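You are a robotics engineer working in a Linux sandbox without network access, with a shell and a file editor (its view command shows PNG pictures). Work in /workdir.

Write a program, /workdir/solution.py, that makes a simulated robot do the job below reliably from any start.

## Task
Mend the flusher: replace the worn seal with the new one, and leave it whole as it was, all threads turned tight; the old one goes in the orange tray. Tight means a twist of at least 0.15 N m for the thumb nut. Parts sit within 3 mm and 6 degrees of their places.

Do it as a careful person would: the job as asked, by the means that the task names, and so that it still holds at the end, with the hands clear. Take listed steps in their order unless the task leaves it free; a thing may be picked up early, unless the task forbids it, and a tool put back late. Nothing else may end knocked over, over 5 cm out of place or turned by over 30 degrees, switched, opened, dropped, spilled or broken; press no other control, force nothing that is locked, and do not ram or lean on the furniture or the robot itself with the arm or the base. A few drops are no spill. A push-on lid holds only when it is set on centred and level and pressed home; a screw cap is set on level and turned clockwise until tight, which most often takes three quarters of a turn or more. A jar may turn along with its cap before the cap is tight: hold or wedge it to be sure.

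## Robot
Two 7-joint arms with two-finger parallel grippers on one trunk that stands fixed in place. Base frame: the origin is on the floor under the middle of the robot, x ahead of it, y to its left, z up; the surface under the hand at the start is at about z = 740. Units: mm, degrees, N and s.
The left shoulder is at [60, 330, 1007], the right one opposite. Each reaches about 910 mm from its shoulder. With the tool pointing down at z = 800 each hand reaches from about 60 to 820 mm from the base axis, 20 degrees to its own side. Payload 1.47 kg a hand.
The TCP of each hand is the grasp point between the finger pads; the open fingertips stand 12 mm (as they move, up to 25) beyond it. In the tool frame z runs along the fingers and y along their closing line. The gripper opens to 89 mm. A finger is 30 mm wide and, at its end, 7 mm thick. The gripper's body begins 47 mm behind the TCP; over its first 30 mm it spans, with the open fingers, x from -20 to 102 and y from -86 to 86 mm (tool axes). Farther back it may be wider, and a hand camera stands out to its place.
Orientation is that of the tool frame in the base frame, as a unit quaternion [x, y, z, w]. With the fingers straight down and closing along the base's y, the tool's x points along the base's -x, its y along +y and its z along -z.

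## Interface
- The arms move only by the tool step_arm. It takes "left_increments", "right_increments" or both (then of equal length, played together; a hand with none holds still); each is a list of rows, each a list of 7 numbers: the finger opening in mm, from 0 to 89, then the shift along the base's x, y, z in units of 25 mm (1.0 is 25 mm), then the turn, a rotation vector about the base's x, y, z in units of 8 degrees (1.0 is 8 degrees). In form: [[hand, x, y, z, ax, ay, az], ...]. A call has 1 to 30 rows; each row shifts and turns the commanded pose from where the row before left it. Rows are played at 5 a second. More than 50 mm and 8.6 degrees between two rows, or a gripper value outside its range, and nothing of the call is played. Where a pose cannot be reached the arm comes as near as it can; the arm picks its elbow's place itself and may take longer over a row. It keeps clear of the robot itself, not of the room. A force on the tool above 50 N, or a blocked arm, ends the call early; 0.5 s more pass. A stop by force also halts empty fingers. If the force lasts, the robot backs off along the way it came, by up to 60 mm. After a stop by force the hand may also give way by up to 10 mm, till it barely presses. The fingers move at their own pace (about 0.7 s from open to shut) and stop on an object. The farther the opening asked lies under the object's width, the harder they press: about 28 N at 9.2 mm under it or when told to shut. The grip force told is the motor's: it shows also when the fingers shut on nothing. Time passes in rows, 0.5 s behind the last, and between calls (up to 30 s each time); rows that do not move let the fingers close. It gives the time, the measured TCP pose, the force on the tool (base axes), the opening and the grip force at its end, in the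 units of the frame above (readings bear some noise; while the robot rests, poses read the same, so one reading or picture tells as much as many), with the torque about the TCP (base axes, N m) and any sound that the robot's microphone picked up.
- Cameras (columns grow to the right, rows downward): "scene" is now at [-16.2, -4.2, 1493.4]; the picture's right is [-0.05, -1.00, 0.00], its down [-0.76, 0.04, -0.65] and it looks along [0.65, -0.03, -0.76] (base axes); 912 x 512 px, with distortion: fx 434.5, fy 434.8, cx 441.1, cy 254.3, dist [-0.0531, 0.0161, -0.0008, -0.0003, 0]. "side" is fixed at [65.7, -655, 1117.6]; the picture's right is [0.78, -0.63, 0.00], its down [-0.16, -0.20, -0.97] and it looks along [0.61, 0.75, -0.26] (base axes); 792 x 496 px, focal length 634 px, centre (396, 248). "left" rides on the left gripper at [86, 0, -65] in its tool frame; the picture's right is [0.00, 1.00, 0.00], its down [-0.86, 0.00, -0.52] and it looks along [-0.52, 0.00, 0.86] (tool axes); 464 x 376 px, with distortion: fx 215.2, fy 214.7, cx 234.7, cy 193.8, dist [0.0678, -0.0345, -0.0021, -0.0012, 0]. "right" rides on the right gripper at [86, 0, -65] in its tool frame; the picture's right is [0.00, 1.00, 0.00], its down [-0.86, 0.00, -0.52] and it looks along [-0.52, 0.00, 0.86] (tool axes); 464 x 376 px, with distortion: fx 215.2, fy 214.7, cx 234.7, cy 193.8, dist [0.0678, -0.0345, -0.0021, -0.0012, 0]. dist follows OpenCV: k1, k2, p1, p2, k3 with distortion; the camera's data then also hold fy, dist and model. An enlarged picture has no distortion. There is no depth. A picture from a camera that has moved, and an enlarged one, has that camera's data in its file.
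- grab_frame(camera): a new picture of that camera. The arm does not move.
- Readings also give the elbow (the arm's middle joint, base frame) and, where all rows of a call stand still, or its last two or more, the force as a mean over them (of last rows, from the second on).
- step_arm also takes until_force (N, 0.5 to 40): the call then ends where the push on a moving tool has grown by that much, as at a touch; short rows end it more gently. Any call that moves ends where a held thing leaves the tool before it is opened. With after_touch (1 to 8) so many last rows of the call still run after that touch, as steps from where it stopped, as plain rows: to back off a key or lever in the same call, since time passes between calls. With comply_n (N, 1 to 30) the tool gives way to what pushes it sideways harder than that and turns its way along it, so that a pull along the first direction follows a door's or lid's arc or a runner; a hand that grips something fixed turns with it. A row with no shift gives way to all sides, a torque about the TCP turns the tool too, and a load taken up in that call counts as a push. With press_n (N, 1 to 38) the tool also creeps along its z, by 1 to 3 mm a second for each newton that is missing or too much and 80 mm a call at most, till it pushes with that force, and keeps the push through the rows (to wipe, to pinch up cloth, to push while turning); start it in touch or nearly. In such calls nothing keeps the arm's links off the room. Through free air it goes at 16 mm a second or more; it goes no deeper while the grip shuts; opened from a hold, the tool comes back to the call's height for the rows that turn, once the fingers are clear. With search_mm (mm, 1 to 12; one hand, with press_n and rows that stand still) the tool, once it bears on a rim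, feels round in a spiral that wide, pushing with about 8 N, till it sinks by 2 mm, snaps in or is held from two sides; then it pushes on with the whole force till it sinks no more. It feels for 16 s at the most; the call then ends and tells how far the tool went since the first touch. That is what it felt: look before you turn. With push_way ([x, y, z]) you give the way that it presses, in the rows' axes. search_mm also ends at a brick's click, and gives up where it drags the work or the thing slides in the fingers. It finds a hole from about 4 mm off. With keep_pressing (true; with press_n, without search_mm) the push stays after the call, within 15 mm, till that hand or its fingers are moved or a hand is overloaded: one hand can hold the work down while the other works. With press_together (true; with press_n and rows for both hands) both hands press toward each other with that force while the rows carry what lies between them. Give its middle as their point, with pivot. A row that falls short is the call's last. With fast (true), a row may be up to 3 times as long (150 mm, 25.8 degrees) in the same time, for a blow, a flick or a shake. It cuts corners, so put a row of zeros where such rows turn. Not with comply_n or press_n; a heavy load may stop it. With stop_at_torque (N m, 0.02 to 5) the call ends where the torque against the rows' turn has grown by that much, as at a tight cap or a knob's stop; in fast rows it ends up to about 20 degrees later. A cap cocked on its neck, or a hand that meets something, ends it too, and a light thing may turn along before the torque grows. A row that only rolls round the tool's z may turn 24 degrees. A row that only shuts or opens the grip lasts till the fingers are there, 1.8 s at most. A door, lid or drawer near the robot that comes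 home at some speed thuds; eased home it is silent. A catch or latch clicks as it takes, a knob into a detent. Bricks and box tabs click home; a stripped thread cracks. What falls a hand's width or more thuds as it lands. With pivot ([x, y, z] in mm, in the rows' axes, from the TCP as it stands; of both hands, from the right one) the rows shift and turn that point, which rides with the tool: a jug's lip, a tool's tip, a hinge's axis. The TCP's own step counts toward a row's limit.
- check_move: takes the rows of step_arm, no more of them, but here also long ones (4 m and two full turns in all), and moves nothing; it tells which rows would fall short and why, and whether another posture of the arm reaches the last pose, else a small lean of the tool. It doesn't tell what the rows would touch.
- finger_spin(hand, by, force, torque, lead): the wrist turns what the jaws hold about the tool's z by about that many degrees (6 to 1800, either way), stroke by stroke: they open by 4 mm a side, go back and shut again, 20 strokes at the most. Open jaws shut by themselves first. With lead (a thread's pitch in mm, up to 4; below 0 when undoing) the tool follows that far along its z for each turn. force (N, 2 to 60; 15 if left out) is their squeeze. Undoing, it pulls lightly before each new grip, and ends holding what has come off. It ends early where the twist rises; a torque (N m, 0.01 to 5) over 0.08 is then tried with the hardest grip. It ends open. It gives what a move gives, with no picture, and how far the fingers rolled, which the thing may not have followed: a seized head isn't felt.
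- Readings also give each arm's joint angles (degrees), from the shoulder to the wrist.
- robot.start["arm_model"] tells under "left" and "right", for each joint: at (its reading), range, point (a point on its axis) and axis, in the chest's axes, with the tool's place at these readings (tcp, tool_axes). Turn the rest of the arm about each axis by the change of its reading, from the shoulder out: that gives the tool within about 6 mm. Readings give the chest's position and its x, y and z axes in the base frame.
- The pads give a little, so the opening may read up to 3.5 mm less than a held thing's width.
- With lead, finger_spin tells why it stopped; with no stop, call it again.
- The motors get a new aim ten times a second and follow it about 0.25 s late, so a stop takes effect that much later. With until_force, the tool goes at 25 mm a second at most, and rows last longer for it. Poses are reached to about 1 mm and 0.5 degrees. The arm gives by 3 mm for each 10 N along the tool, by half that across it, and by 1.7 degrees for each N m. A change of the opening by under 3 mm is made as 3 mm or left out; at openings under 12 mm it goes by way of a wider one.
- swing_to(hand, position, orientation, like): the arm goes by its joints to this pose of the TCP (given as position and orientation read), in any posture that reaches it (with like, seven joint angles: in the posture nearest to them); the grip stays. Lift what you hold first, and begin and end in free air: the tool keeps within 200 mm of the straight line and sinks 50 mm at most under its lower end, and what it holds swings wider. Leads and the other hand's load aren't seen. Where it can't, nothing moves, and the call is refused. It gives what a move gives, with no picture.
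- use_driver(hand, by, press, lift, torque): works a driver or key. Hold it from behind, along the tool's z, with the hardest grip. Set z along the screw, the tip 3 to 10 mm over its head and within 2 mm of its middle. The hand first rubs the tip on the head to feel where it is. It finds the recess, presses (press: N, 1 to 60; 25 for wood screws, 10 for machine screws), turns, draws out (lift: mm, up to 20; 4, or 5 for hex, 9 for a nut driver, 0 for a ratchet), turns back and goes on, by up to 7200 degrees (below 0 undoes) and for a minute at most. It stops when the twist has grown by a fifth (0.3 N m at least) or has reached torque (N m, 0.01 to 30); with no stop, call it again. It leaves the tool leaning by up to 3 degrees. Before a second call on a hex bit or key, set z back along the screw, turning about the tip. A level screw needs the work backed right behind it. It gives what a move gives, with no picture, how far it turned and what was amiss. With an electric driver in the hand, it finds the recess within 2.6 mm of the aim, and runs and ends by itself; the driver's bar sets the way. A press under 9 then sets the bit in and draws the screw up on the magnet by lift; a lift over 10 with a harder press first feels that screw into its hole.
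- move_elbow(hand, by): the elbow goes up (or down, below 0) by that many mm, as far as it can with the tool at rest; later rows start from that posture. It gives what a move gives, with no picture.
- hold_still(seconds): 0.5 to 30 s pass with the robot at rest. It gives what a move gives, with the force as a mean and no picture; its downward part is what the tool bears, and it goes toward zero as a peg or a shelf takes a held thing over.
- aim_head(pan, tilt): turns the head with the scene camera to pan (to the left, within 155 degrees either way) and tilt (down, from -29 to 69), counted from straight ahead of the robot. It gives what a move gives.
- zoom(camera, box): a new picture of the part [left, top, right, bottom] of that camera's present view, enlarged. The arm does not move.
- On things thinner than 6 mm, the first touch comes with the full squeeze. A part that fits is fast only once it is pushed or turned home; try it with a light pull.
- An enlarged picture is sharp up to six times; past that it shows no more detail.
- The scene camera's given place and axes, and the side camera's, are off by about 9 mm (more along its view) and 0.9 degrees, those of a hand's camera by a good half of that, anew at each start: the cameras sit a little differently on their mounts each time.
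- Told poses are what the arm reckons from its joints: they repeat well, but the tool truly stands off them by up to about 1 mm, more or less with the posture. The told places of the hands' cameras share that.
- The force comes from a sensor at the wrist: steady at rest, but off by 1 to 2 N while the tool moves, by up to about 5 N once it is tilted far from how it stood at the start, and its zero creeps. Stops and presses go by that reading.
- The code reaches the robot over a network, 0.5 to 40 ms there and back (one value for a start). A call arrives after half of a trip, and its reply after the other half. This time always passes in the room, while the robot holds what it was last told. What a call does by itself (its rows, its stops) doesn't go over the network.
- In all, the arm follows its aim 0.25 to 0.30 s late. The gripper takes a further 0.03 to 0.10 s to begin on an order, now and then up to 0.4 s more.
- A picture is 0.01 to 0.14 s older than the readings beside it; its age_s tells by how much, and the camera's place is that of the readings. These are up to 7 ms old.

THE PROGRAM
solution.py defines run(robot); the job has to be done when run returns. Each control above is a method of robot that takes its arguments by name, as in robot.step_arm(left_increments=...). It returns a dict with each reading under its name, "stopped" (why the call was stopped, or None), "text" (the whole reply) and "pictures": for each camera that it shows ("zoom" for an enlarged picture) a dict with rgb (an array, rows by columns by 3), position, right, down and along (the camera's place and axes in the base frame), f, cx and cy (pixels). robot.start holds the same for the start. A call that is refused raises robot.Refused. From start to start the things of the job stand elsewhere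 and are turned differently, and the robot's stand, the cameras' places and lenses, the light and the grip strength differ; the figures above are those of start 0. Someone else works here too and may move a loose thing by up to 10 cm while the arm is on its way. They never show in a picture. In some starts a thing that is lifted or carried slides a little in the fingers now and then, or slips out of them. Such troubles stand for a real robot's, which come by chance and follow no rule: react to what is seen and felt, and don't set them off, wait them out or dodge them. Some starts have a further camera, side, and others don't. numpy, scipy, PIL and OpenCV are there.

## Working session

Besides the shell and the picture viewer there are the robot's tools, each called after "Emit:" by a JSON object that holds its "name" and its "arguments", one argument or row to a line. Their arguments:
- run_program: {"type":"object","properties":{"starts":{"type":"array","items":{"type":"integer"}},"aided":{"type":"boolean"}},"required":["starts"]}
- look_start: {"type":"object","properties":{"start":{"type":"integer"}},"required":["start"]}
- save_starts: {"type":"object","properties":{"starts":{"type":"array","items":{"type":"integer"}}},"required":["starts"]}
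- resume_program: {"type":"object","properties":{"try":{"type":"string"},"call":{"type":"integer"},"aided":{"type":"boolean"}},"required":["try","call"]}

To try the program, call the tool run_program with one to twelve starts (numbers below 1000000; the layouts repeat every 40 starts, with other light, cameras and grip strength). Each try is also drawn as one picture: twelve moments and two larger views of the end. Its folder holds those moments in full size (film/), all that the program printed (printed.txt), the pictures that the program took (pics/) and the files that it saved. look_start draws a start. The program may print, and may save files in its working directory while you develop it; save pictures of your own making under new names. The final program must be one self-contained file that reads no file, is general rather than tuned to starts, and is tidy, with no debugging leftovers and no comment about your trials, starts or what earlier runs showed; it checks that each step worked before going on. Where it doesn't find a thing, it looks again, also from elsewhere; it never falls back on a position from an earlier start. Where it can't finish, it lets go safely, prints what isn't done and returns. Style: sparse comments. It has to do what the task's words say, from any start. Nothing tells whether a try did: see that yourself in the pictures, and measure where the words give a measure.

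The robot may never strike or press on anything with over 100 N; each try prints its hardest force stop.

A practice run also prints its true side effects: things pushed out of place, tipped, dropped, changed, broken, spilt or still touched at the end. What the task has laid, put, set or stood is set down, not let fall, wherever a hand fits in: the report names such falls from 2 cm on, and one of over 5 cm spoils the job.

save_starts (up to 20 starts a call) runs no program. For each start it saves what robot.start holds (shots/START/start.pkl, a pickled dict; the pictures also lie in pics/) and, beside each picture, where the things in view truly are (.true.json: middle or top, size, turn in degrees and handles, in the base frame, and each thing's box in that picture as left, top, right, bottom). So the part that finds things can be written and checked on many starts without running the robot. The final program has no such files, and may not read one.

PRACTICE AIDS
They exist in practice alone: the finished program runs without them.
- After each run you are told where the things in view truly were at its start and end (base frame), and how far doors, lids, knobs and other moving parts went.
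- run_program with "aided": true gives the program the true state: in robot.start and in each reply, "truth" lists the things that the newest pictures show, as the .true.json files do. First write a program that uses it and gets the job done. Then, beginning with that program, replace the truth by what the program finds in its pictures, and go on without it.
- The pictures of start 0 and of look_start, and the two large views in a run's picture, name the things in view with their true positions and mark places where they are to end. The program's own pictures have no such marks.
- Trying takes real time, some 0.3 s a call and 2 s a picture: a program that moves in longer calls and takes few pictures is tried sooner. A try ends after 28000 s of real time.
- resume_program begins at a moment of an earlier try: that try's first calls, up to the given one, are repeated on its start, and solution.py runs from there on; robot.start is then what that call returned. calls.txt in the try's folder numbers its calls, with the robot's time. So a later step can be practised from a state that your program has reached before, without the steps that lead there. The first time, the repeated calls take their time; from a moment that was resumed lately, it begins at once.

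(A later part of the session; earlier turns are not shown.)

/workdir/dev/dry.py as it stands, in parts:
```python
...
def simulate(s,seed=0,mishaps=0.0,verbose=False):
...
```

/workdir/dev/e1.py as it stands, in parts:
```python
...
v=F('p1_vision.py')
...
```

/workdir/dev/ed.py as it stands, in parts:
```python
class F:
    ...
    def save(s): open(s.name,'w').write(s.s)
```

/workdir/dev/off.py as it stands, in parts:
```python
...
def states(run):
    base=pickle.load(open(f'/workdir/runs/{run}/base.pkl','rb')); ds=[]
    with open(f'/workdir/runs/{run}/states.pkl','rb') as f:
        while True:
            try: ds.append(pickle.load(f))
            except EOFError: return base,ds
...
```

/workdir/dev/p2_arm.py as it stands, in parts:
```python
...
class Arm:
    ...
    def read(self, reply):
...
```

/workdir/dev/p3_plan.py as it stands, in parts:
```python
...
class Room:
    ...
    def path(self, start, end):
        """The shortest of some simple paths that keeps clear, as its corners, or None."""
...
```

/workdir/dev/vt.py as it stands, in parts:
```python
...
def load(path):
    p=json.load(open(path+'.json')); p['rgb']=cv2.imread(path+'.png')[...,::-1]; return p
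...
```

Emit:
{"name": "run_program", "arguments": {
  "starts": [478,450,518,490,453,474,475,440,441,442,443,444],
  "aided": false
}}

```text
start 478: the program ran to its end; ended at 1002 s after 466 calls; force stops 0; side effects: none; picture: runs/065_start478/film.png
truly, at the start (base frame, mm): valve seat middle [709.0, -134.0, 813.0], turned 49.0 degrees; new seal middle [628.0, -584.0, 757.0], turned 102.0 degrees; valve cage middle [709.0, -134.0, 816.0], turned 49.0 degrees; thumb nut middle [709.0, -134.0, 864.0], turned 49.0 degrees; rod cap middle [709.0, -134.0, 884.0], turned 49.0 degrees; worn seal middle [709.0, -134.0, 793.0], turned 49.0 degrees; orange tray top [702.0, 121.0, 744.0], turned 74.0 degrees; flusher leaflet middle [435.0, -219.0, 873.0], turned 88.0 degrees
truly, at the end (base frame, mm): valve seat middle [708.0, -134.0, 813.0], turned 49.0 degrees; new seal middle [708.0, -134.0, 793.0], turned 141.0 degrees; valve cage middle [708.0, -134.0, 816.0], turned 50.0 degrees; thumb nut middle [708.0, -134.0, 864.0], turned 41.0 degrees; rod cap middle [708.0, -134.0, 884.0], turned 50.0 degrees; worn seal middle [702.0, 125.0, 747.0], turned 23.0 degrees; orange tray top [703.0, 121.0, 744.0], turned 74.0 degrees; flusher leaflet middle [435.0, -219.0, 873.0], turned 88.0 degrees
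The thumb nut is tight at 0.33 N m.

start 450: the program ran to its end; ended at 1029 s after 487 calls; force stops 0; side effects: none; picture: runs/065_start450/film.png
truly, at the start (base frame, mm): valve seat middle [699.0, -96.0, 813.0], turned 108.0 degrees; new seal middle [742.0, -518.0, 757.0], turned 88.0 degrees; valve cage middle [699.0, -96.0, 816.0], turned 108.0 degrees; thumb nut middle [699.0, -96.0, 864.0], turned 108.0 degrees; rod cap middle [699.0, -96.0, 884.0], turned 108.0 degrees; worn seal middle [699.0, -96.0, 793.0], turned 108.0 degrees; orange tray top [686.0, 122.0, 744.0], turned 100.0 degrees; flusher leaflet middle [443.0, -158.0, 873.0], turned 93.0 degrees
truly, at the end (base frame, mm): valve seat middle [699.0, -97.0, 813.0], turned 110.0 degrees; new seal middle [699.0, -97.0, 793.0], turned 126.0 degrees; valve cage middle [699.0, -97.0, 816.0], turned -130.0 degrees; thumb nut middle [699.0, -97.0, 864.0], turned 118.0 degrees; rod cap middle [699.0, -97.0, 884.0], turned 108.0 degrees; worn seal middle [687.0, 124.0, 747.0], turned 123.0 degrees; orange tray top [686.0, 121.0, 744.0], turned 100.0 degrees; flusher leaflet middle [443.0, -158.0, 873.0], turned 93.0 degrees
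Trying again: the valve cage isn't in the hand.
The thumb nut is tight at 0.35 N m.

start 518: the program ran to its end; ended at 1043 s after 511 calls; force stops 0; side effects: none; picture: runs/065_start518/film.png
truly, at the start (base frame, mm): valve seat middle [709.0, -134.0, 813.0], turned 49.0 degrees; new seal middle [628.0, -584.0, 757.0], turned 102.0 degrees; valve cage middle [709.0, -134.0, 816.0], turned 49.0 degrees; thumb nut middle [709.0, -134.0, 864.0], turned 49.0 degrees; rod cap middle [709.0, -134.0, 884.0], turned 49.0 degrees; worn seal middle [709.0, -134.0, 793.0], turned 49.0 degrees; orange tray top [702.0, 121.0, 744.0], turned 74.0 degrees; flusher leaflet middle [435.0, -219.0, 873.0], turned 88.0 degrees
truly, at the end (base frame, mm): valve seat middle [709.0, -134.0, 813.0], turned 49.0 degrees; new seal middle [709.0, -134.0, 793.0], turned 117.0 degrees; valve cage middle [709.0, -134.0, 816.0], turned -10.0 degrees; thumb nut middle [709.0, -134.0, 864.0], turned 37.0 degrees; rod cap middle [709.0, -134.0, 884.0], turned 51.0 degrees; worn seal middle [703.0, 124.0, 747.0], turned 70.0 degrees; orange tray top [702.0, 121.0, 744.0], turned 74.0 degrees; flusher leaflet middle [435.0, -219.0, 873.0], turned 88.0 degrees
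The thumb nut is tight at 0.32 N m.

start 490: the program ran to its end; ended at 990 s after 458 calls; force stops 0; side effects: none; picture: runs/065_start490/film.png
truly, at the start (base frame, mm): valve seat middle [699.0, -96.0, 813.0], turned 108.0 degrees; new seal middle [742.0, -518.0, 757.0], turned 88.0 degrees; valve cage middle [699.0, -96.0, 816.0], turned 108.0 degrees; thumb nut middle [699.0, -96.0, 864.0], turned 108.0 degrees; rod cap middle [699.0, -96.0, 884.0], turned 108.0 degrees; worn seal middle [699.0, -96.0, 793.0], turned 108.0 degrees; orange tray top [686.0, 121.0, 744.0], turned 100.0 degrees; flusher leaflet middle [443.0, -158.0, 873.0], turned 93.0 degrees
truly, at the end (base frame, mm): valve seat middle [699.0, -96.0, 813.0], turned 105.0 degrees; new seal middle [699.0, -96.0, 793.0], turned 122.0 degrees; valve cage middle [699.0, -96.0, 816.0], turned 105.0 degrees; thumb nut middle [699.0, -96.0, 864.0], turned 106.0 degrees; rod cap middle [699.0, -96.0, 884.0], turned 109.0 degrees; worn seal middle [686.0, 125.0, 747.0], turned 124.0 degrees; orange tray top [686.0, 121.0, 744.0], turned 100.0 degrees; flusher leaflet middle [443.0, -158.0, 873.0], turned 93.0 degrees
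truly, parts that move: green mailer right outer wall turns from 90 (shut) to 0 (open) degrees: -0 at the start, -0 to -0 on the way, -0 at the end; green mailer right inner wall turns from 90 (shut) to 0 (open) degrees: 0 at the start, 0 to 0 on the way, 0 at the end
The thumb nut is tight at 0.33 N m.

start 453: the program ran to its end; ended at 1045 s after 500 calls; force stops 0; side effects: none; picture: runs/065_start453/film.png
truly, at the start (base frame, mm): valve seat middle [656.0, -115.0, 813.0], turned 146.0 degrees; new seal middle [699.0, -523.0, 757.0], turned 97.0 degrees; valve cage middle [656.0, -115.0, 816.0], turned 146.0 degrees; thumb nut middle [656.0, -115.0, 864.0], turned 146.0 degrees; rod cap middle [656.0, -115.0, 884.0], turned 146.0 degrees; worn seal middle [656.0, -115.0, 793.0], turned 146.0 degrees; orange tray top [653.0, 106.0, 744.0], turned 81.0 degrees; flusher leaflet middle [447.0, -141.0, 873.0], turned 89.0 degrees; scrap tray middle [653.0, 106.0, 752.0], turned 81.0 degrees
truly, at the end (base frame, mm): valve seat middle [656.0, -116.0, 813.0], turned 145.0 degrees; new seal middle [657.0, -115.0, 793.0], turned 179.0 degrees; valve cage middle [657.0, -115.0, 816.0], turned 145.0 degrees; thumb nut middle [656.0, -116.0, 864.0], turned 141.0 degrees; rod cap middle [656.0, -116.0, 884.0], turned 145.0 degrees; worn seal middle [655.0, 109.0, 747.0], turned 165.0 degrees; orange tray top [653.0, 106.0, 744.0], turned 81.0 degrees
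The thumb nut is tight at 0.30 N m.

start 474: the program ran to its end; ended at 1037 s after 493 calls; force stops 0; side effects: none; picture: runs/065_start474/film.png
truly, at the start (base frame, mm): valve seat middle [662.0, -174.0, 813.0], turned 117.0 degrees; new seal middle [633.0, -403.0, 757.0], turned 84.0 degrees; valve cage middle [662.0, -174.0, 816.0], turned 117.0 degrees; thumb nut middle [662.0, -174.0, 864.0], turned 117.0 degrees; rod cap middle [662.0, -174.0, 884.0], turned 117.0 degrees; worn seal middle [662.0, -174.0, 793.0], turned 117.0 degrees; orange tray top [627.0, 151.0, 744.0], turned 116.0 degrees; flusher leaflet middle [422.0, -182.0, 873.0], turned 92.0 degrees
truly, at the end (base frame, mm): valve seat middle [662.0, -174.0, 813.0], turned 117.0 degrees; new seal middle [662.0, -174.0, 793.0], turned 81.0 degrees; lift tube middle [662.0, -174.0, 823.0], turned 118.0 degrees; valve cage middle [661.0, -174.0, 816.0], turned 116.0 degrees; thumb nut middle [662.0, -174.0, 864.0], turned 107.0 degrees; rod cap middle [662.0, -174.0, 884.0], turned 120.0 degrees; worn seal middle [628.0, 154.0, 747.0], turned 123.0 degrees; orange tray top [627.0, 151.0, 744.0], turned 116.0 degrees; flusher leaflet middle [422.0, -182.0, 873.0], turned 92.0 degrees
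The thumb nut is tight at 0.31 N m.

start 475: the program ran to its end; ended at 1022 s after 457 calls; force stops 0; side effects: none; picture: runs/065_start475/film.png
truly, at the start (base frame, mm): valve seat middle [664.0, -158.0, 813.0], turned 113.0 degrees; new seal middle [619.0, -388.0, 757.0], turned 74.0 degrees; valve cage middle [664.0, -158.0, 816.0], turned 113.0 degrees; thumb nut middle [664.0, -158.0, 864.0], turned 113.0 degrees; rod cap middle [664.0, -158.0, 884.0], turned 113.0 degrees; worn seal middle [664.0, -158.0, 793.0], turned 113.0 degrees; orange tray top [600.0, 199.0, 744.0], turned 77.0 degrees; flusher leaflet middle [420.0, -157.0, 873.0], turned 92.0 degrees; scrap tray middle [600.0, 199.0, 752.0], turned 77.0 degrees
truly, at the end (base frame, mm): valve seat middle [664.0, -158.0, 813.0], turned 108.0 degrees; new seal middle [664.0, -158.0, 793.0], turned 66.0 degrees; float middle [665.0, -158.0, 826.0], turned 111.0 degrees; valve cage middle [664.0, -158.0, 816.0], turned 109.0 degrees; thumb nut middle [664.0, -158.0, 864.0], turned 103.0 degrees; rod cap middle [664.0, -158.0, 884.0], turned 114.0 degrees; worn seal middle [601.0, 202.0, 747.0], turned 157.0 degrees; orange tray top [600.0, 199.0, 744.0], turned 77.0 degrees; flusher leaflet middle [420.0, -157.0, 873.0], turned 92.0 degrees
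The thumb nut is tight at 0.33 N m.

start 440: the program ran to its end; ended at 972 s after 452 calls; force stops 0; side effects: none; picture: runs/065_start440/film.png
truly, at the start (base frame, mm): valve seat middle [621.0, 203.0, 813.0], turned -110.0 degrees; new seal middle [638.0, 368.0, 757.0], turned -81.0 degrees; valve cage middle [621.0, 203.0, 816.0], turned -110.0 degrees; thumb nut middle [621.0, 203.0, 864.0], turned -110.0 degrees; rod cap middle [621.0, 203.0, 884.0], turned -110.0 degrees; worn seal middle [621.0, 203.0, 793.0], turned -110.0 degrees; orange tray top [595.0, -285.0, 744.0], turned -90.0 degrees; spares tray middle [638.0, 368.0, 749.0], turned -81.0 degrees
truly, at the end (base frame, mm): valve seat middle [621.0, 203.0, 813.0], turned -110.0 degrees; new seal middle [621.0, 203.0, 793.0], turned -77.0 degrees; valve cage middle [621.0, 203.0, 816.0], turned -111.0 degrees; thumb nut middle [621.0, 203.0, 864.0], turned -100.0 degrees; rod cap middle [621.0, 203.0, 884.0], turned 165.0 degrees; worn seal middle [597.0, -283.0, 747.0], turned -148.0 degrees; orange tray top [595.0, -286.0, 744.0], turned -90.0 degrees
Trying again: the rod cap isn't in the hand.
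The thumb nut is tight at 0.30 N m.

start 441: the program ran to its end; ended at 970 s after 458 calls; force stops 0; side effects: none; picture: runs/065_start441/film.png
truly, at the start (base frame, mm): valve seat middle [580.0, 204.0, 813.0], turned -86.0 degrees; new seal middle [621.0, 348.0, 757.0], turned -99.0 degrees; valve cage middle [580.0, 204.0, 816.0], turned -86.0 degrees; thumb nut middle [580.0, 204.0, 864.0], turned -86.0 degrees; rod cap middle [580.0, 204.0, 884.0], turned -86.0 degrees; worn seal middle [580.0, 204.0, 793.0], turned -86.0 degrees; orange tray top [596.0, -309.0, 744.0], turned -98.0 degrees; spares tray middle [621.0, 348.0, 749.0], turned -99.0 degrees
truly, at the end (base frame, mm): valve seat middle [580.0, 204.0, 813.0], turned -87.0 degrees; new seal middle [581.0, 204.0, 793.0], turned -76.0 degrees; valve cage middle [581.0, 203.0, 816.0], turned -88.0 degrees; thumb nut middle [580.0, 204.0, 864.0], turned -91.0 degrees; rod cap middle [580.0, 204.0, 884.0], turned -89.0 degrees; worn seal middle [598.0, -307.0, 747.0], turned -122.0 degrees; orange tray top [597.0, -310.0, 744.0], turned -99.0 degrees
Trying again: the rod cap isn't in the hand.
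Trying again: the float isn't in the hand.
The thumb nut is tight at 0.31 N m.

start 442: the program ran to its end; ended at 964 s after 445 calls; force stops 0; side effects: none; picture: runs/065_start442/film.png
truly, at the start (base frame, mm): valve seat middle [513.0, 275.0, 813.0], turned -137.0 degrees; new seal middle [640.0, 441.0, 757.0], turned -93.0 degrees; valve cage middle [513.0, 275.0, 816.0], turned -137.0 degrees; thumb nut middle [513.0, 275.0, 864.0], turned -137.0 degrees; rod cap middle [513.0, 275.0, 884.0], turned -137.0 degrees; worn seal middle [513.0, 275.0, 793.0], turned -137.0 degrees; orange tray top [627.0, -190.0, 744.0], turned -98.0 degrees; scrap tray middle [627.0, -190.0, 752.0], turned -98.0 degrees
truly, at the end (base frame, mm): valve seat middle [512.0, 275.0, 813.0], turned -138.0 degrees; new seal middle [512.0, 275.0, 793.0], turned -92.0 degrees; valve cage middle [512.0, 276.0, 816.0], turned -138.0 degrees; thumb nut middle [512.0, 275.0, 864.0], turned -149.0 degrees; rod cap middle [512.0, 275.0, 884.0], turned -138.0 degrees; worn seal middle [626.0, -189.0, 747.0], turned -173.0 degrees; orange tray top [627.0, -190.0, 744.0], turned -98.0 degrees
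The thumb nut is tight at 0.31 N m.

start 443: the program ran to its end; ended at 1104 s after 331 calls; force stops 0; side effects: fv button on the floor; picture: runs/065_start443/film.png
truly, at the start (base frame, mm): valve seat middle [493.0, -14.0, 813.0], turned -128.0 degrees; new seal middle [712.0, 361.0, 757.0], turned -103.0 degrees; valve cage middle [493.0, -14.0, 816.0], turned -128.0 degrees; thumb nut middle [493.0, -14.0, 864.0], turned -128.0 degrees; rod cap middle [493.0, -14.0, 884.0], turned -128.0 degrees; worn seal middle [493.0, -14.0, 793.0], turned -128.0 degrees; orange tray top [718.0, -264.0, 744.0], turned -111.0 degrees
truly, at the end (base frame, mm): valve seat middle [493.0, -14.0, 813.0], turned -128.0 degrees; new seal middle [712.0, 361.0, 757.0], turned -103.0 degrees; valve cage middle [493.0, -14.0, 816.0], turned -128.0 degrees; thumb nut middle [493.0, -14.0, 864.0], turned -128.0 degrees; rod cap middle [442.0, 376.0, 9.0], turned -130.0 degrees; worn seal middle [493.0, -14.0, 793.0], turned -128.0 degrees; orange tray top [718.0, -264.0, 744.0], turned -111.0 degrees
Trying again: the rod cap isn't in the hand.
Trying again: the rod cap can't be found.
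Trying again: the rod cap can't be found.
Trying again: the rod cap can't be found.
Stopped: the rod cap can't be found.
Not done: the worn seal isn't in the orange tray.
Not done: the new seal isn't in its place.
Not done: the rod cap isn't in its place.

start 444: the program ran to its end; ended at 927 s after 439 calls; force stops 0; side effects: none; picture: runs/065_start444/film.png
truly, at the start (base frame, mm): valve seat middle [499.0, 89.0, 813.0], turned -127.0 degrees; new seal middle [592.0, 313.0, 757.0], turned -89.0 degrees; valve cage middle [499.0, 89.0, 816.0], turned -127.0 degrees; thumb nut middle [499.0, 89.0, 864.0], turned -127.0 degrees; rod cap middle [499.0, 89.0, 884.0], turned -127.0 degrees; worn seal middle [499.0, 89.0, 793.0], turned -127.0 degrees; orange tray top [609.0, -265.0, 744.0], turned -92.0 degrees; scrap tray middle [609.0, -265.0, 752.0], turned -92.0 degrees; spares tray middle [592.0, 313.0, 749.0], turned -89.0 degrees
truly, at the end (base frame, mm): valve seat middle [499.0, 88.0, 813.0], turned -135.0 degrees; new seal middle [499.0, 88.0, 793.0], turned -124.0 degrees; valve cage middle [500.0, 88.0, 816.0], turned -136.0 degrees; thumb nut middle [499.0, 88.0, 864.0], turned -136.0 degrees; rod cap middle [499.0, 88.0, 884.0], turned -129.0 degrees; worn seal middle [611.0, -262.0, 747.0], turned -146.0 degrees; orange tray top [609.0, -266.0, 744.0], turned -92.0 degrees
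The thumb nut is tight at 0.31 N m.
```

View /workdir/runs/065_start443/film.png

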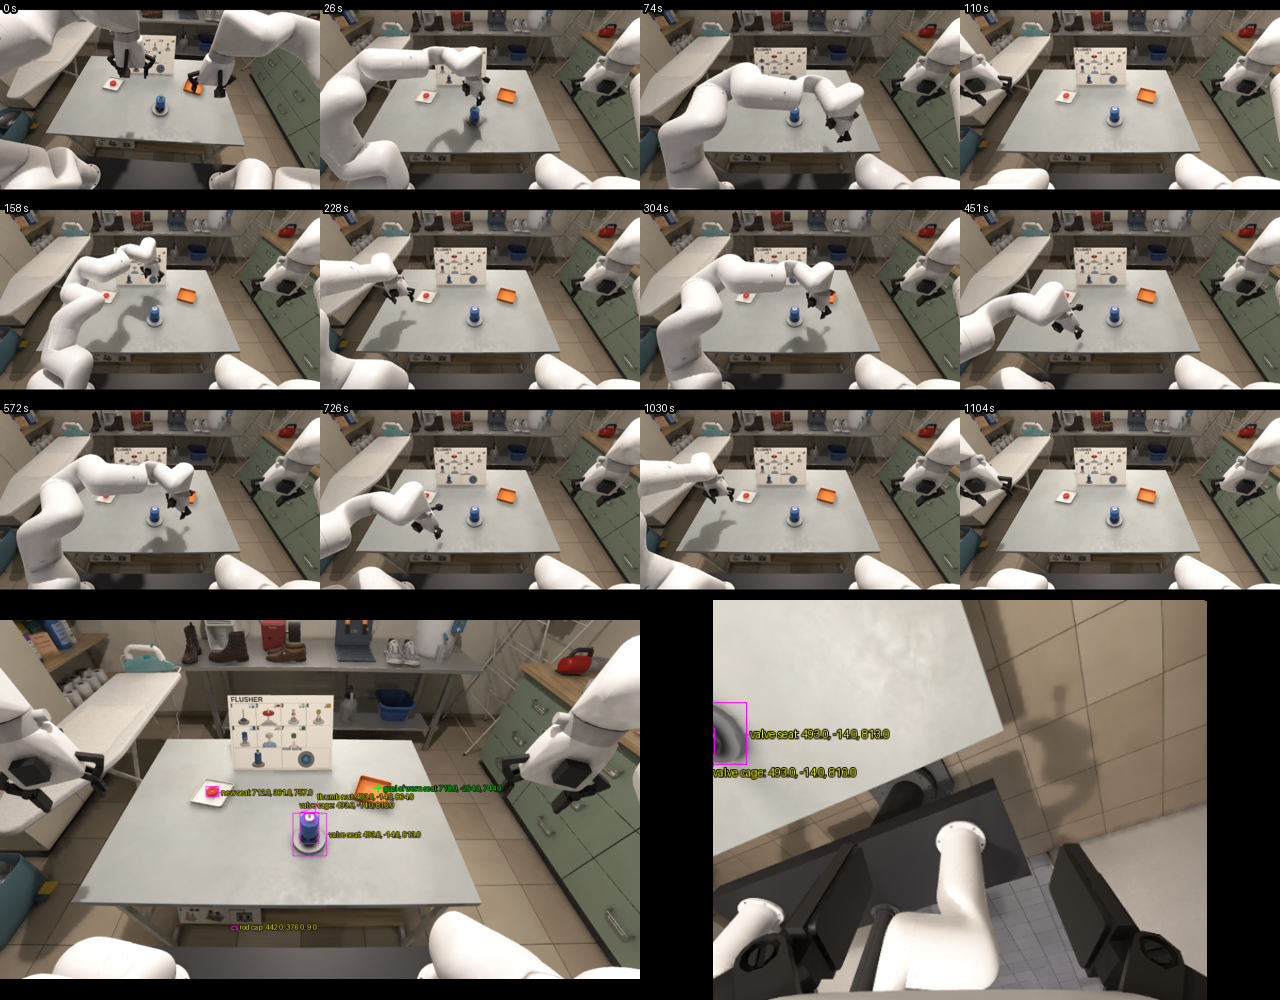

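```bash
cd /workdir; cp solution.py dev/final_065.py; sed -n 1,75p runs/065_start443/calls.txt | cut -c1-220; ls runs/065_start443/pics | head -40
```

```text
1 0.8 s step_arm
2 4.2 s swing_to
3 7.5 s swing_to
4 8.6 s aim_head
5 8.6 s grab_frame
6 11.4 s step_arm
7 13.4 s step_arm
8 15.3 s step_arm
9 16.6 s step_arm
10 17.6 s hold_still
11 17.6 s zoom
12 26.0 s step_arm
13 27.6 s step_arm
14 28.9 s move_elbow
15 29.9 s hold_still
16 29.9 s zoom
17 33.6 s step_arm
18 34.7 s hold_still
19 34.7 s zoom
20 37.2 s step_arm
21 38.2 s hold_still
22 38.2 s zoom
23 40.5 s step_arm
24 41.5 s hold_still
25 41.5 s zoom
26 42.6 s step_arm
27 44.5 s step_arm
28 45.7 s step_arm
29 47.5 s step_arm
30 47.5 s check_move
31 49.1 s step_arm
32 51.4 s step_arm
33 52.9 s step_arm
34 53.9 s hold_still
35 54.0 s zoom
36 64.2 s step_arm
37 65.2 s hold_still
38 65.2 s zoom
39 74.0 s step_arm
40 75.0 s hold_still
41 75.0 s zoom
42 84.3 s step_arm
43 85.4 s hold_still
44 85.4 s zoom
45 95.2 s step_arm
46 96.3 s hold_still
47 96.3 s zoom
48 104.6 s check_move
49 105.7 s step_arm
50 107.8 s step_arm
51 110.4 s step_arm
52 112.6 s step_arm
53 115.0 s step_arm
54 116.0 s hold_still
55 116.0 s zoom
56 127.0 s step_arm
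57 128.0 s hold_still
58 128.0 s zoom
59 139.8 s step_arm
60 140.8 s hold_still
61 140.8 s zoom
62 149.1 s check_move
63 151.5 s step_arm
64 152.3 s step_arm
65 156.7 s step_arm
66 157.7 s hold_still
67 157.7 s zoom
68 168.9 s step_arm
69 170.0 s hold_still
70 170.0 s zoom
71 179.5 s step_arm
72 180.5 s hold_still
73 180.5 s zoom
74 188.2 s check_move
75 189.9 s step_arm
000_left.json
000_left.png
000_right.json
000_right.png
000_scene.json
000_scene.png
000_side.json
000_side.png
006_scene.json
006_scene.png
013_zoom.json
013_zoom.png
019_zoom.json
019_zoom.png
023_zoom.json
023_zoom.png
026_zoom.json
026_zoom.png
030_zoom.json
030_zoom.png
042_zoom.json
042_zoom.png
046_zoom.json
046_zoom.png
050_zoom.json
050_zoom.png
054_zoom.json
054_zoom.png
058_zoom.json
058_zoom.png
068_zoom.json
068_zoom.png
072_zoom.json
072_zoom.png
076_zoom.json
076_zoom.png
084_zoom.json
084_zoom.png
088_zoom.json
088_zoom.png
```

```bash
cd /workdir; python3 - <<'E'
from PIL import Image,ImageDraw
import json
ns=(42,46,50,54,58,68,72,76)
W,H=464,380
im=Image.new('RGB',(W*4,H*2))
for i,n in enumerate(ns):
    t=Image.open(f'runs/065_start443/pics/{n:03d}_zoom.png').resize((W,H)); d=json.load(open(f'runs/065_start443/pics/{n:03d}_zoom.json'))
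    ImageDraw.Draw(t).text((2,2),f"{n} {d['position']}",fill=(255,0,255)); im.paste(t,(i%4*W,i//4*H))
im.save('dev/v.png')
E
ls runs/065_start443/film
```

```text
00_0s.png
01_26s.png
02_74s.png
03_110s.png
04_158s.png
05_228s.png
06_304s.png
07_451s.png
08_572s.png
09_726s.png
10_1030s.png
11_1104s.png
```

View /workdir/dev/v.png

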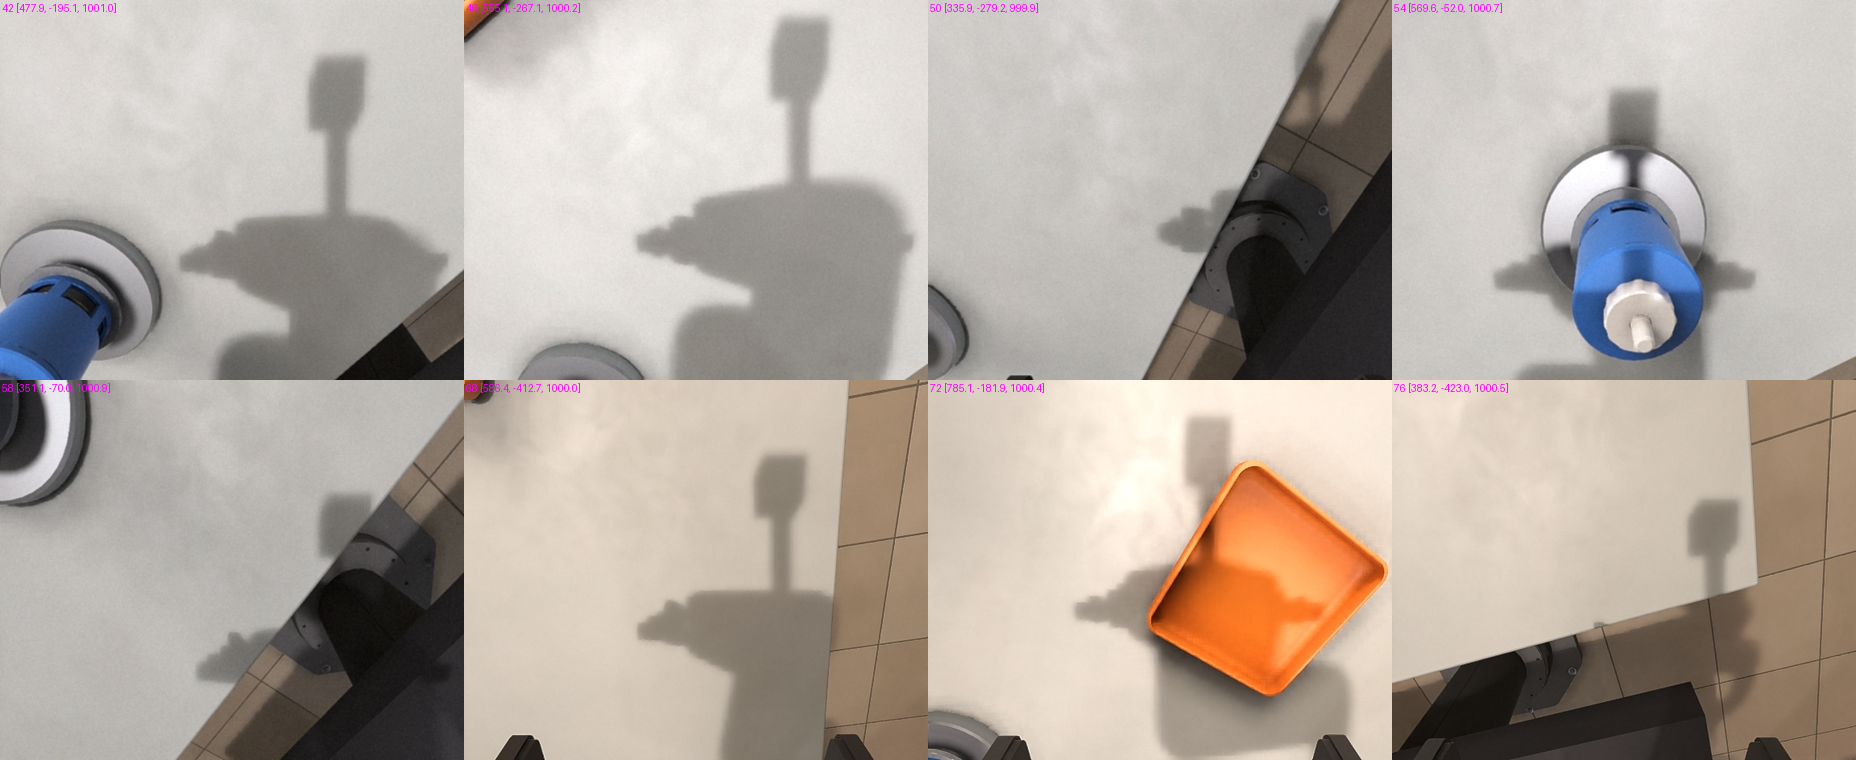

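```bash
cd /workdir/dev; cat > ev_slip.py <<'E'
import pickle,glob,numpy as np,os,re
np.set_printoptions(precision=0,suppress=True,linewidth=200)
rows=[]
for f in sorted(glob.glob('/workdir/runs/*/states.pkl')):
    ds=[]
    with open(f,'rb') as fh:
        while True:
            try: ds.append(pickle.load(fh))
            except Exception: break
    run=f.split('/')[-2]
    logf=os.path.dirname(f)+'/log.txt'
    text=open(logf).read() if os.path.exists(logf) else ''
    if 'HOOK' in text or 'induced' in text: continue
    for i in range(1,len(ds)):
        try:
            for n,p in ds[i]['parts'].items():
                q=ds[i-1]['parts'][n]
                held=[a['part'] for a in ds[i]['arms'].values()]
                new=p['last_seen'] is not None and (q['last_seen'] is None or np.linalg.norm(np.array(q['last_seen'])-p['last_seen'])>0.01)
                if new and p['base'] is None and n not in held and p['last_seen'][2]>748:
                    found=next((d['parts'][n] for d in ds[i+1:] if d['parts'][n]['base'] is not None or n in d['stack']),None)
                    b=found and found['base']
                    d=None if b is None else (b-p['last_seen'])[:2]
                    rows.append((n,run,p['last_seen'],ds[i]['job']['flusher'],d,None if b is None else found['axis']))
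        except Exception as e: pass
for n,run,ls,fl,d,ax in sorted(rows,key=lambda r:r[0]):
    print(f"{n:11s}{run:14s} h {ls[2]-740:4.0f} from flusher {(ls-fl)[:2]} went",'none' if d is None else f"{np.linalg.norm(d):4.0f} {d} axis z {ax[2]:.1f}")
E
python3 ev_slip.py
```

```text
float      018_start22    h   61 from flusher [-137. -159.] went   57 [-53.  21.] axis z 1.0
float      019_start16    h  124 from flusher [-171.  135.] went   55 [55.  1.] axis z 1.0
float      019_start27    h   49 from flusher [-186.   98.] went    5 [-5.  1.] axis z 1.0
float      027_start114   h   14 from flusher [-192. -396.] went   69 [-58.  37.] axis z 1.0
float      049_start140   h  154 from flusher [-127.  -41.] went   41 [  3. -41.] axis z -0.0
float      050_start193   h   78 from flusher [-199. -130.] went    4 [-3.  3.] axis z 1.0
float      050_start193   h  153 from flusher [-128.  -70.] went   39 [-38.  -9.] axis z 1.0
float      051_start210   h  141 from flusher [-143. -300.] went   64 [ 43. -47.] axis z 1.0
lift tube  023_start47    h   99 from flusher [-180. -168.] went    1 [-1.  1.] axis z 1.0
lift tube  023_start54    h   27 from flusher [-154.  162.] went  186 [ 124. -138.] axis z -0.4
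lift tube  024_start53    h  162 from flusher [-219.  271.] went    6 [ 2. -5.] axis z 1.0
lift tube  026_start96    h   27 from flusher [-237.   21.] went   85 [-1. 85.] axis z 1.0
lift tube  027_start114   h  145 from flusher [-218. -214.] went   46 [-31. -34.] axis z 1.0
lift tube  047_start131   h   27 from flusher [-104. -104.] went   88 [ 27. -84.] axis z 1.0
lift tube  049_start151   h   27 from flusher [-185.   75.] went   74 [ 73. -15.] axis z 1.0
lift tube  062_start155   h   27 from flusher [-174. -472.] went   97 [-90. -37.] axis z 1.0
lift tube  062_start173   h  184 from flusher [ -63. -236.] went   22 [ 6. 21.] axis z 1.0
new seal   026_start98    h   17 from flusher [146. 361.] went   50 [42. 29.] axis z 1.0
rod cap    019_start16    h   11 from flusher [-238.  101.] went   25 [24. -8.] axis z 1.0
rod cap    019_start25    h    8 from flusher [-126.  -71.] went    1 [ 1. -1.] axis z 1.0
rod cap    019_start25    h    8 from flusher [-126.  -70.] went    0 [ 0. -0.] axis z 1.0
rod cap    023_start40    h  156 from flusher [ 1. -0.] went none
rod cap    024_start71    h   30 from flusher [ -25. -141.] went   13 [11. -7.] axis z 0.0
rod cap    024_start71    h  120 from flusher [-137. -189.] went    1 [-0. -1.] axis z 1.0
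rod cap    048_start132   h   30 from flusher [-135.   56.] went   44 [-33. -29.] axis z 1.0
rod cap    048_start136   h  133 from flusher [-112.   33.] went    3 [ 2. -1.] axis z 1.0
rod cap    048_start140   h    8 from flusher [-145.   -1.] went    1 [-1. -1.] axis z 1.0
rod cap    048_start140   h    8 from flusher [-145.   -1.] went    0 [0. 0.] axis z 1.0
rod cap    048_start140   h    8 from flusher [-145.   -1.] went    0 [-0. -0.] axis z 1.0
rod cap    048_start140   h    8 from flusher [-145.   -1.] went    0 [0. 0.] axis z 1.0
rod cap    048_start140   h    8 from flusher [-145.   -1.] went    0 [-0.  0.] axis z 1.0
thumb nut  027_start114   h  145 from flusher [-151. -202.] went   39 [-20. -33.] axis z 1.0
thumb nut  048_start142   h   19 from flusher [-118.   81.] went    5 [-2. -4.] axis z 1.0
thumb nut  058_start333   h  157 from flusher [-136. -292.] went   41 [-14. -38.] axis z 1.0
valve cage 019_start25    h   42 from flusher [-27. 149.] went   69 [ 23. -64.] axis z -0.0
valve cage 019_start25    h   29 from flusher [-37. 109.] went   40 [11. 39.] axis z 1.0
valve cage 048_start134   h   42 from flusher [ -52. -138.] went   87 [-81. -32.] axis z 1.0
valve cage 048_start140   h   42 from flusher [-105.   79.] went   88 [88.  2.] axis z 0.1
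valve cage 051_start238   h   42 from flusher [-219.  224.] went   94 [87. 37.] axis z 1.0
worn seal  020_start29    h  135 from flusher [ -56. -234.] went    3 [-3. -1.] axis z 1.0
worn seal  024_start54    h  127 from flusher [  20. -306.] went   32 [31.  6.] axis z 1.0
worn seal  048_start132   h  144 from flusher [  15. -174.] went   72 [-71. -12.] axis z 1.0
```

```bash
cd /workdir/dev; grep -n "def bare_table" -A32 p1_vision.py; cat > ev_spots.py <<'E'
import sys,dry,io,contextlib,re,numpy as np
from multiprocessing import Pool
def one(s):
    f=io.StringIO()
    with contextlib.redirect_stdout(f): r=dry.simulate(s,0,0,True)
    fl=dry.L[s%40]['flusher']; places,edge=dry.REAL[s][0]
    near=places[edge>0][:,0].min()
    out=[]
    for l in f.getvalue().split('\n'):
        m=re.match(r'\s+down (\w+) ([a-z ]+) \[([^\]]+)\]',l)
        if m and 'seal' not in m[2]:
            p=np.array(m[3].split(),float); out.append((m[2].split()[-1],p[:2],p[:2]-fl[:2]))
    return s,r,fl,near,out
if __name__=='__main__':
    with Pool(2) as p: R=p.map(one,eval(sys.argv[1]),1)
    for s,r,fl,near,out in R:
        print(s,r.split()[1],r.split('picks')[1][:11],fl[:2].round(),near,' '.join(f"{n}({p[0]:.0f},{p[1]:.0f})" for n,p,d in out))
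    for name in ('cap','nut','cage','float','tube'):
        e=np.array([p[0]-near for s,r,fl,near,out in R for n,p,d in out if n==name]); c=np.array([np.linalg.norm(d) for s,r,fl,near,out in R for n,p,d in out if n==name])
        print(name,'from near edge',np.percentile(e,[10,50,90]).round(),'carry',np.percentile(c,[10,50,90]).round())
E
timeout 500 python3 ev_spots.py "list(range(120,160))"
```

```text
430:def bare_table(view, near):
431-    """Places on the table, and for each how far the nearest thing, edge or hidden spot is."""
432-    step = 5.0
433-    places, rgb, seen = from_above(view, np.array([600.0, 0.0, TABLE]), 850, step)
434-    levels = np.log(rgb + 8)
435-    tint = levels - levels.mean(2, keepdims=True)
436-    close = np.linalg.norm(places - at(near, TABLE), axis=2) < 250
437-    light = levels.mean(2) - np.median(levels.mean(2)[close & seen])
438-    mask = seen & (np.linalg.norm(tint - np.median(tint[close & seen], axis=0), axis=2) < 0.055)
439-    mask &= (light > -0.95) & (light < 0.4) & (places[..., 0] > STAND)
440-    mask &= cv2.morphologyEx(cv2.blur(light, (3, 3)), cv2.MORPH_GRADIENT, np.ones((4, 4))) < 0.1
441-    mask = cv2.morphologyEx(cv2.medianBlur(mask.astype(np.uint8), 3), cv2.MORPH_OPEN, np.ones((9, 9)))
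442-    _, labels = cv2.connectedComponents(mask, connectivity=4)
443-    table = labels == 1 + np.bincount(labels[close], minlength=2)[1:].argmax()
444-    room = step * cv2.distanceTransform(table.astype(np.uint8), cv2.DIST_L2, 5)
445-    return places[::4, ::4].reshape(-1, 3), room[::4, ::4].ravel()
120 ok  12 len 11  [621. 203.] 270.0 cap(470,210) nut(490,110) cage(590,50) float(470,310) tube(390,150)
121 ok  12 len 11  [580. 204.] 270.0 cap(430,290) nut(410,190) cage(450,90) float(590,50) tube(430,390)
122 ok  12 len 10  [513. 275.] 270.0 cap(450,410) nut(370,210) cage(470,130) float(390,330) tube(590,110)
123 ok  12 len 12  [493. -13.] 270.0 cap(550,130) nut(450,150) cage(410,-150) float(350,90) tube(350,-30)
124 ok  12 len 10  [499.  89.] 270.0 cap(350,70) nut(410,230) cage(490,-70) float(370,-30) tube(370,150)
125 ok  12 len 10  [492. 195.] 290.0 cap(610,110) nut(490,30) cage(470,370) float(390,70) tube(350,170)
126 ok  12 len 12  [547.  66.] 350.0 cap(490,-70) nut(590,210) cage(410,10) float(410,130) tube(490,250)
127 ok  12 len 11  [692. 178.] 270.0 cap(590,50) nut(510,210) cage(510,110) float(510,-10) tube(570,250)
128 ok  12 len 11  [718. 232.] 310.0 cap(550,210) nut(610,110) cage(490,290) float(510,110) tube(450,190)
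129 ok  12 len 11  [568. 302.] 270.0 cap(610,130) nut(510,150) cage(390,270) float(450,410) tube(410,150)
130 ok  12 len 14  [699. -96.] 330.0 cap(650,-230) nut(670,-330) cage(710,-270) float(530,-470) tube(410,-510)
131 ok  12 len 10  [534. 312.] 270.0 cap(570,150) nut(650,230) cage(470,170) float(390,290) tube(430,450)
132 ok  12 len 13  [625. 112.] 270.0 cap(470,90) nut(510,-10) cage(470,190) float(490,310) tube(410,10)
133 ok  12 len 14  [ 656. -115.] 330.0 cap(670,-270) nut(670,-350) cage(470,-490) float(730,-310) tube(730,-230)
134 ok  12 len 11  [643. 248.] 310.0 cap(490,270) nut(510,170) cage(590,70) float(490,370) tube(410,210)
135 ok  12 len 11  [546. 134.] 270.0 cap(510,290) nut(410,230) cage(610,270) float(370,130) tube(430,30)
136 ok  12 len 11  [708. 110.] 290.0 cap(650,250) nut(550,210) cage(530,90) float(530,-30) tube(450,190)
137 ok  12 len 11  [384. 101.] 270.0 cap(450,-30) nut(410,270) cage(350,-70) float(530,30) tube(510,230)
138 ok  12 len 11  [501. 102.] 310.0 cap(410,-10) nut(410,230) cage(490,-70) float(510,270) tube(370,70)
139 ok  12 len 10  [525. 264.] 290.0 cap(510,110) nut(410,150) cage(610,130) float(390,330) tube(470,410)
140 ok  12 len 11  [696. 130.] 270.0 cap(530,90) nut(550,190) cage(550,-10) float(450,150) tube(510,290)
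141 ok  12 len 11  [611. 262.] 270.0 cap(450,230) nut(510,130) cage(470,330) float(610,90) tube(450,450)
142 ok  12 len 11  [707. 189.] 310.0 cap(550,150) nut(570,250) cage(590,50) float(550,350) tube(650,290)
143 ok  12 len 12  [580. 225.] 310.0 cap(410,230) nut(590,50) cage(470,350) float(490,110) tube(410,150)
144 ok  12 len 10  [484. 371.] 270.0 cap(490,210) nut(590,270) cage(390,250) float(410,510) tube(650,330)
145 ok  12 len 11  [539. 123.] 270.0 cap(430,10) nut(370,110) cage(570,310) float(390,230) tube(450,330)
146 ok  12 len 11  [546.  95.] 330.0 cap(570,250) nut(470,250) cage(510,-50) float(410,150) tube(410,30)
147 ok  12 len 13  [676.  93.] 330.0 cap(610,230) nut(550,-10) cage(490,90) float(510,210) tube(550,310)
148 ok  12 len 11  [648. 139.] 290.0 cap(550,10) nut(470,150) cage(510,250) float(610,290) tube(470,50)
149 ok  12 len 11  [720. 193.] 270.0 cap(570,250) nut(590,50) cage(510,170) float(490,310) tube(490,50)
150 ok  12 len 10  [569. 357.] 310.0 cap(590,190) nut(470,230) cage(410,330) float(470,470) tube(650,250)
151 ok  12 len 10  [577. 235.] 270.0 cap(430,230) nut(470,130) cage(450,330) float(570,70) tube(370,150)
152 ok  12 len 11  [667.   7.] 270.0 cap(510,-10) nut(530,110) cage(630,170) float(470,-110) tube(430,50)
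153 ok  12 len 13  [690. 179.] 270.0 cap(530,150) nut(570,50) cage(450,210) float(470,70) tube(510,-30)
154 ok  12 len 15  [ 662. -174.] 290.0 cap(610,-70) nut(470,-550) cage(470,110) float(670,-30) tube(370,190)
155 ok  12 len 15  [ 664. -158.] 290.0 cap(610,-30) nut(470,-490) cage(710,-270) float(470,-590) tube(370,-510)
156 ok  12 len 11  [589.  12.] 270.0 cap(410,-30) nut(430,70) cage(490,170) float(630,150) tube(490,-90)
157 ok  12 len 12  [ 472. -101.] 270.0 cap(350,-190) nut(570,30) cage(470,90) float(330,-70) tube(350,50)
158 ok  12 len 15  [ 709. -134.] 290.0 cap(670,-270) nut(650,-370) cage(470,110) float(710,-330) tube(370,170)
159 ok  12 len 11  [535.  81.] 310.0 cap(390,70) nut(410,170) cage(410,-30) float(510,250) tube(610,210)
cap from near edge [100. 240. 322.] carry [144. 156. 170.]
nut from near edge [118. 220. 322.] carry [150. 167. 235.]
cage from near edge [118. 200. 322.] carry [151. 174. 236.]
float from near edge [ 98. 200. 342.] carry [146. 174. 248.]
tube from near edge [ 80. 160. 322.] carry [141. 197. 294.]
```

```bash
cd /workdir; cat > solution.py <<'E'
def run(robot):
    print(robot.start["time_s"], robot.start["left_position"], robot.start["left_gripper_width"], robot.start.get("stopped"))
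    print([l for l in robot.start["text"].split("\n") if not l.startswith(("left_", "right_", "chest", "head"))])
    import time
    for i in range(22):
        r = robot.grab_frame(camera="scene")
        print(r.get("time_s"), [(t["centre"], t["tilt"], t["yaw"]) for t in r.get("truth", []) if t["name"] == "rod cap"])
        time.sleep(0.2)
E
```

```text
(no output)
```

Emit:
{"name": "resume_program", "arguments": {
  "try": "065_start443",
  "call": 31,
  "aided": true
}}

```text
start 443: the program ran to its end; ended at 54 s after 22 calls; force stops 0; side effects: fv button is still touched; picture: runs/066_start443/film.png
truly, at the start (base frame, mm): valve seat middle [493.0, -14.0, 813.0], turned -128.0 degrees; new seal middle [712.0, 361.0, 757.0], turned -103.0 degrees; valve cage middle [493.0, -14.0, 816.0], turned -128.0 degrees; thumb nut middle [493.0, -14.0, 864.0], turned -128.0 degrees; rod cap middle [493.0, -14.0, 884.0], turned -128.0 degrees; worn seal middle [493.0, -14.0, 793.0], turned -128.0 degrees; orange tray top [718.0, -264.0, 744.0], turned -111.0 degrees
truly, at the end (base frame, mm): valve seat middle [493.0, -14.0, 813.0], turned -128.0 degrees; new seal middle [712.0, 361.0, 757.0], turned -103.0 degrees; valve cage middle [493.0, -14.0, 816.0], turned -128.0 degrees; thumb nut middle [493.0, -14.0, 864.0], turned -128.0 degrees; rod cap middle [430.0, -115.0, 915.0], turned -140.0 degrees; worn seal middle [493.0, -14.0, 793.0], turned -128.0 degrees; orange tray top [718.0, -264.0, 744.0], turned -111.0 degrees; scrap tray middle [718.0, -264.0, 752.0], turned -111.0 degrees
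49.1 [431.7, -115.3, 934.4] 22.1 None
['time_s: 49.1', "left joints allow a turn about the tool's z of: [210.0, -180.0]"]
None [([430.0, -115.0, 914.0], 1, -140.0)]
None [([430.0, -115.0, 914.0], 1, -140.0)]
None [([430.0, -115.0, 915.0], 1, -140.0)]
None [([430.0, -115.0, 915.0], 1, -140.0)]
None [([430.0, -115.0, 915.0], 1, -140.0)]
None [([430.0, -115.0, 915.0], 1, -140.0)]
None [([430.0, -115.0, 915.0], 1, -140.0)]
None [([430.0, -115.0, 915.0], 1, -140.0)]
None [([430.0, -115.0, 915.0], 1, -140.0)]
None [([430.0, -115.0, 915.0], 1, -140.0)]
None [([430.0, -115.0, 915.0], 1, -140.0)]
None [([430.0, -115.0, 915.0], 1, -140.0)]
None [([430.0, -115.0, 915.0], 1, -140.0)]
None [([430.0, -115.0, 915.0], 1, -140.0)]
None [([430.0, -115.0, 915.0], 1, -140.0)]
None [([430.0, -115.0, 915.0], 1, -140.0)]
None [([430.0, -115.0, 915.0], 1, -140.0)]
None [([430.0, -115.0, 915.0], 1, -140.0)]
None [([430.0, -115.0, 915.0], 1, -140.0)]
None [([430.0, -115.0, 915.0], 1, -140.0)]
None [([430.0, -115.0, 915.0], 1, -140.0)]
None [([430.0, -115.0, 915.0], 1, -140.0)]
```

```bash
cd /workdir; cp dev/final_065.py solution.py; cmp solution.py dev/final_065.py && echo restored; ls -d runs/066*; cat runs/066*/printed.txt
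```

```text
restored
runs/066_start443
49.1 [431.7, -115.3, 934.4] 22.1 None
['time_s: 49.1', "left joints allow a turn about the tool's z of: [210.0, -180.0]"]
None [([430.0, -115.0, 914.0], 1, -140.0)]
None [([430.0, -115.0, 914.0], 1, -140.0)]
None [([430.0, -115.0, 915.0], 1, -140.0)]
None [([430.0, -115.0, 915.0], 1, -140.0)]
None [([430.0, -115.0, 915.0], 1, -140.0)]
None [([430.0, -115.0, 915.0], 1, -140.0)]
None [([430.0, -115.0, 915.0], 1, -140.0)]
None [([430.0, -115.0, 915.0], 1, -140.0)]
None [([430.0, -115.0, 915.0], 1, -140.0)]
None [([430.0, -115.0, 915.0], 1, -140.0)]
None [([430.0, -115.0, 915.0], 1, -140.0)]
None [([430.0, -115.0, 915.0], 1, -140.0)]
None [([430.0, -115.0, 915.0], 1, -140.0)]
None [([430.0, -115.0, 915.0], 1, -140.0)]
None [([430.0, -115.0, 915.0], 1, -140.0)]
None [([430.0, -115.0, 915.0], 1, -140.0)]
None [([430.0, -115.0, 915.0], 1, -140.0)]
None [([430.0, -115.0, 915.0], 1, -140.0)]
None [([430.0, -115.0, 915.0], 1, -140.0)]
None [([430.0, -115.0, 915.0], 1, -140.0)]
None [([430.0, -115.0, 915.0], 1, -140.0)]
None [([430.0, -115.0, 915.0], 1, -140.0)]
```

```bash
cd /workdir; cat > solution.py <<'E'
def run(robot):
    print(robot.start["time_s"], robot.start["left_position"], robot.start["left_gripper_width"], robot.start.get("stopped"))
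    print([l for l in robot.start["text"].split("\n") if not l.startswith(("left_", "right_", "chest", "head"))])
    import time
    for i in range(24):
        r = robot.grab_frame(camera="scene")
        print(i, [(t["centre"], t["tilt"], t["yaw"]) for t in r.get("truth", []) if t["name"] == "rod cap"])
        time.sleep(0.2)
E
```

```text
(no output)
```

Emit:
{"name": "resume_program", "arguments": {
  "try": "065_start443",
  "call": 32,
  "aided": true
}}

```text
start 443: the program ran to its end; ended at 60 s after 24 calls; force stops 0; side effects: fv button is still touched; picture: runs/067_start443/film.png
truly, at the start (base frame, mm): valve seat middle [493.0, -14.0, 813.0], turned -128.0 degrees; new seal middle [712.0, 361.0, 757.0], turned -103.0 degrees; valve cage middle [493.0, -14.0, 816.0], turned -128.0 degrees; thumb nut middle [493.0, -14.0, 864.0], turned -128.0 degrees; rod cap middle [493.0, -14.0, 884.0], turned -128.0 degrees; worn seal middle [493.0, -14.0, 793.0], turned -128.0 degrees; orange tray top [718.0, -264.0, 744.0], turned -111.0 degrees
truly, at the end (base frame, mm): valve seat middle [493.0, -14.0, 813.0], turned -128.0 degrees; new seal middle [712.0, 361.0, 757.0], turned -103.0 degrees; valve cage middle [493.0, -14.0, 816.0], turned -128.0 degrees; thumb nut middle [493.0, -14.0, 864.0], turned -128.0 degrees; rod cap middle [407.0, -149.0, 783.0], turned -144.0 degrees; worn seal middle [493.0, -14.0, 793.0], turned -128.0 degrees; orange tray top [718.0, -264.0, 744.0], turned -111.0 degrees; scrap tray middle [718.0, -264.0, 752.0], turned -111.0 degrees
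55.3 [408.8, -149.1, 802.8] 22.1 None
['time_s: 55.3', "left joints allow a turn about the tool's z of: [210.0, -200.0]"]
0 [([407.0, -149.0, 782.0], 1, -144.0)]
1 [([407.0, -149.0, 783.0], 1, -144.0)]
2 [([407.0, -149.0, 783.0], 1, -144.0)]
3 [([407.0, -149.0, 783.0], 1, -144.0)]
4 [([407.0, -149.0, 783.0], 1, -144.0)]
5 [([407.0, -149.0, 783.0], 1, -144.0)]
6 [([407.0, -149.0, 783.0], 1, -144.0)]
7 [([407.0, -149.0, 783.0], 1, -144.0)]
8 [([407.0, -149.0, 783.0], 1, -144.0)]
9 [([407.0, -149.0, 783.0], 1, -144.0)]
10 [([407.0, -149.0, 783.0], 1, -144.0)]
11 [([407.0, -149.0, 783.0], 1, -144.0)]
12 [([407.0, -149.0, 783.0], 1, -144.0)]
13 [([407.0, -149.0, 783.0], 1, -144.0)]
14 [([407.0, -149.0, 783.0], 1, -144.0)]
15 [([407.0, -149.0, 783.0], 1, -144.0)]
16 [([407.0, -149.0, 783.0], 1, -144.0)]
17 [([407.0, -149.0, 783.0], 1, -144.0)]
18 [([407.0, -149.0, 783.0], 1, -144.0)]
19 [([407.0, -149.0, 783.0], 1, -144.0)]
20 [([407.0, -149.0, 783.0], 1, -144.0)]
21 [([407.0, -149.0, 783.0], 1, -144.0)]
22 [([407.0, -149.0, 783.0], 1, -144.0)]
23 [([407.0, -149.0, 783.0], 1, -144.0)]
```

```bash
cd /workdir; cp dev/final_065.py solution.py; cmp solution.py dev/final_065.py && echo restored
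```

```text
restored
```

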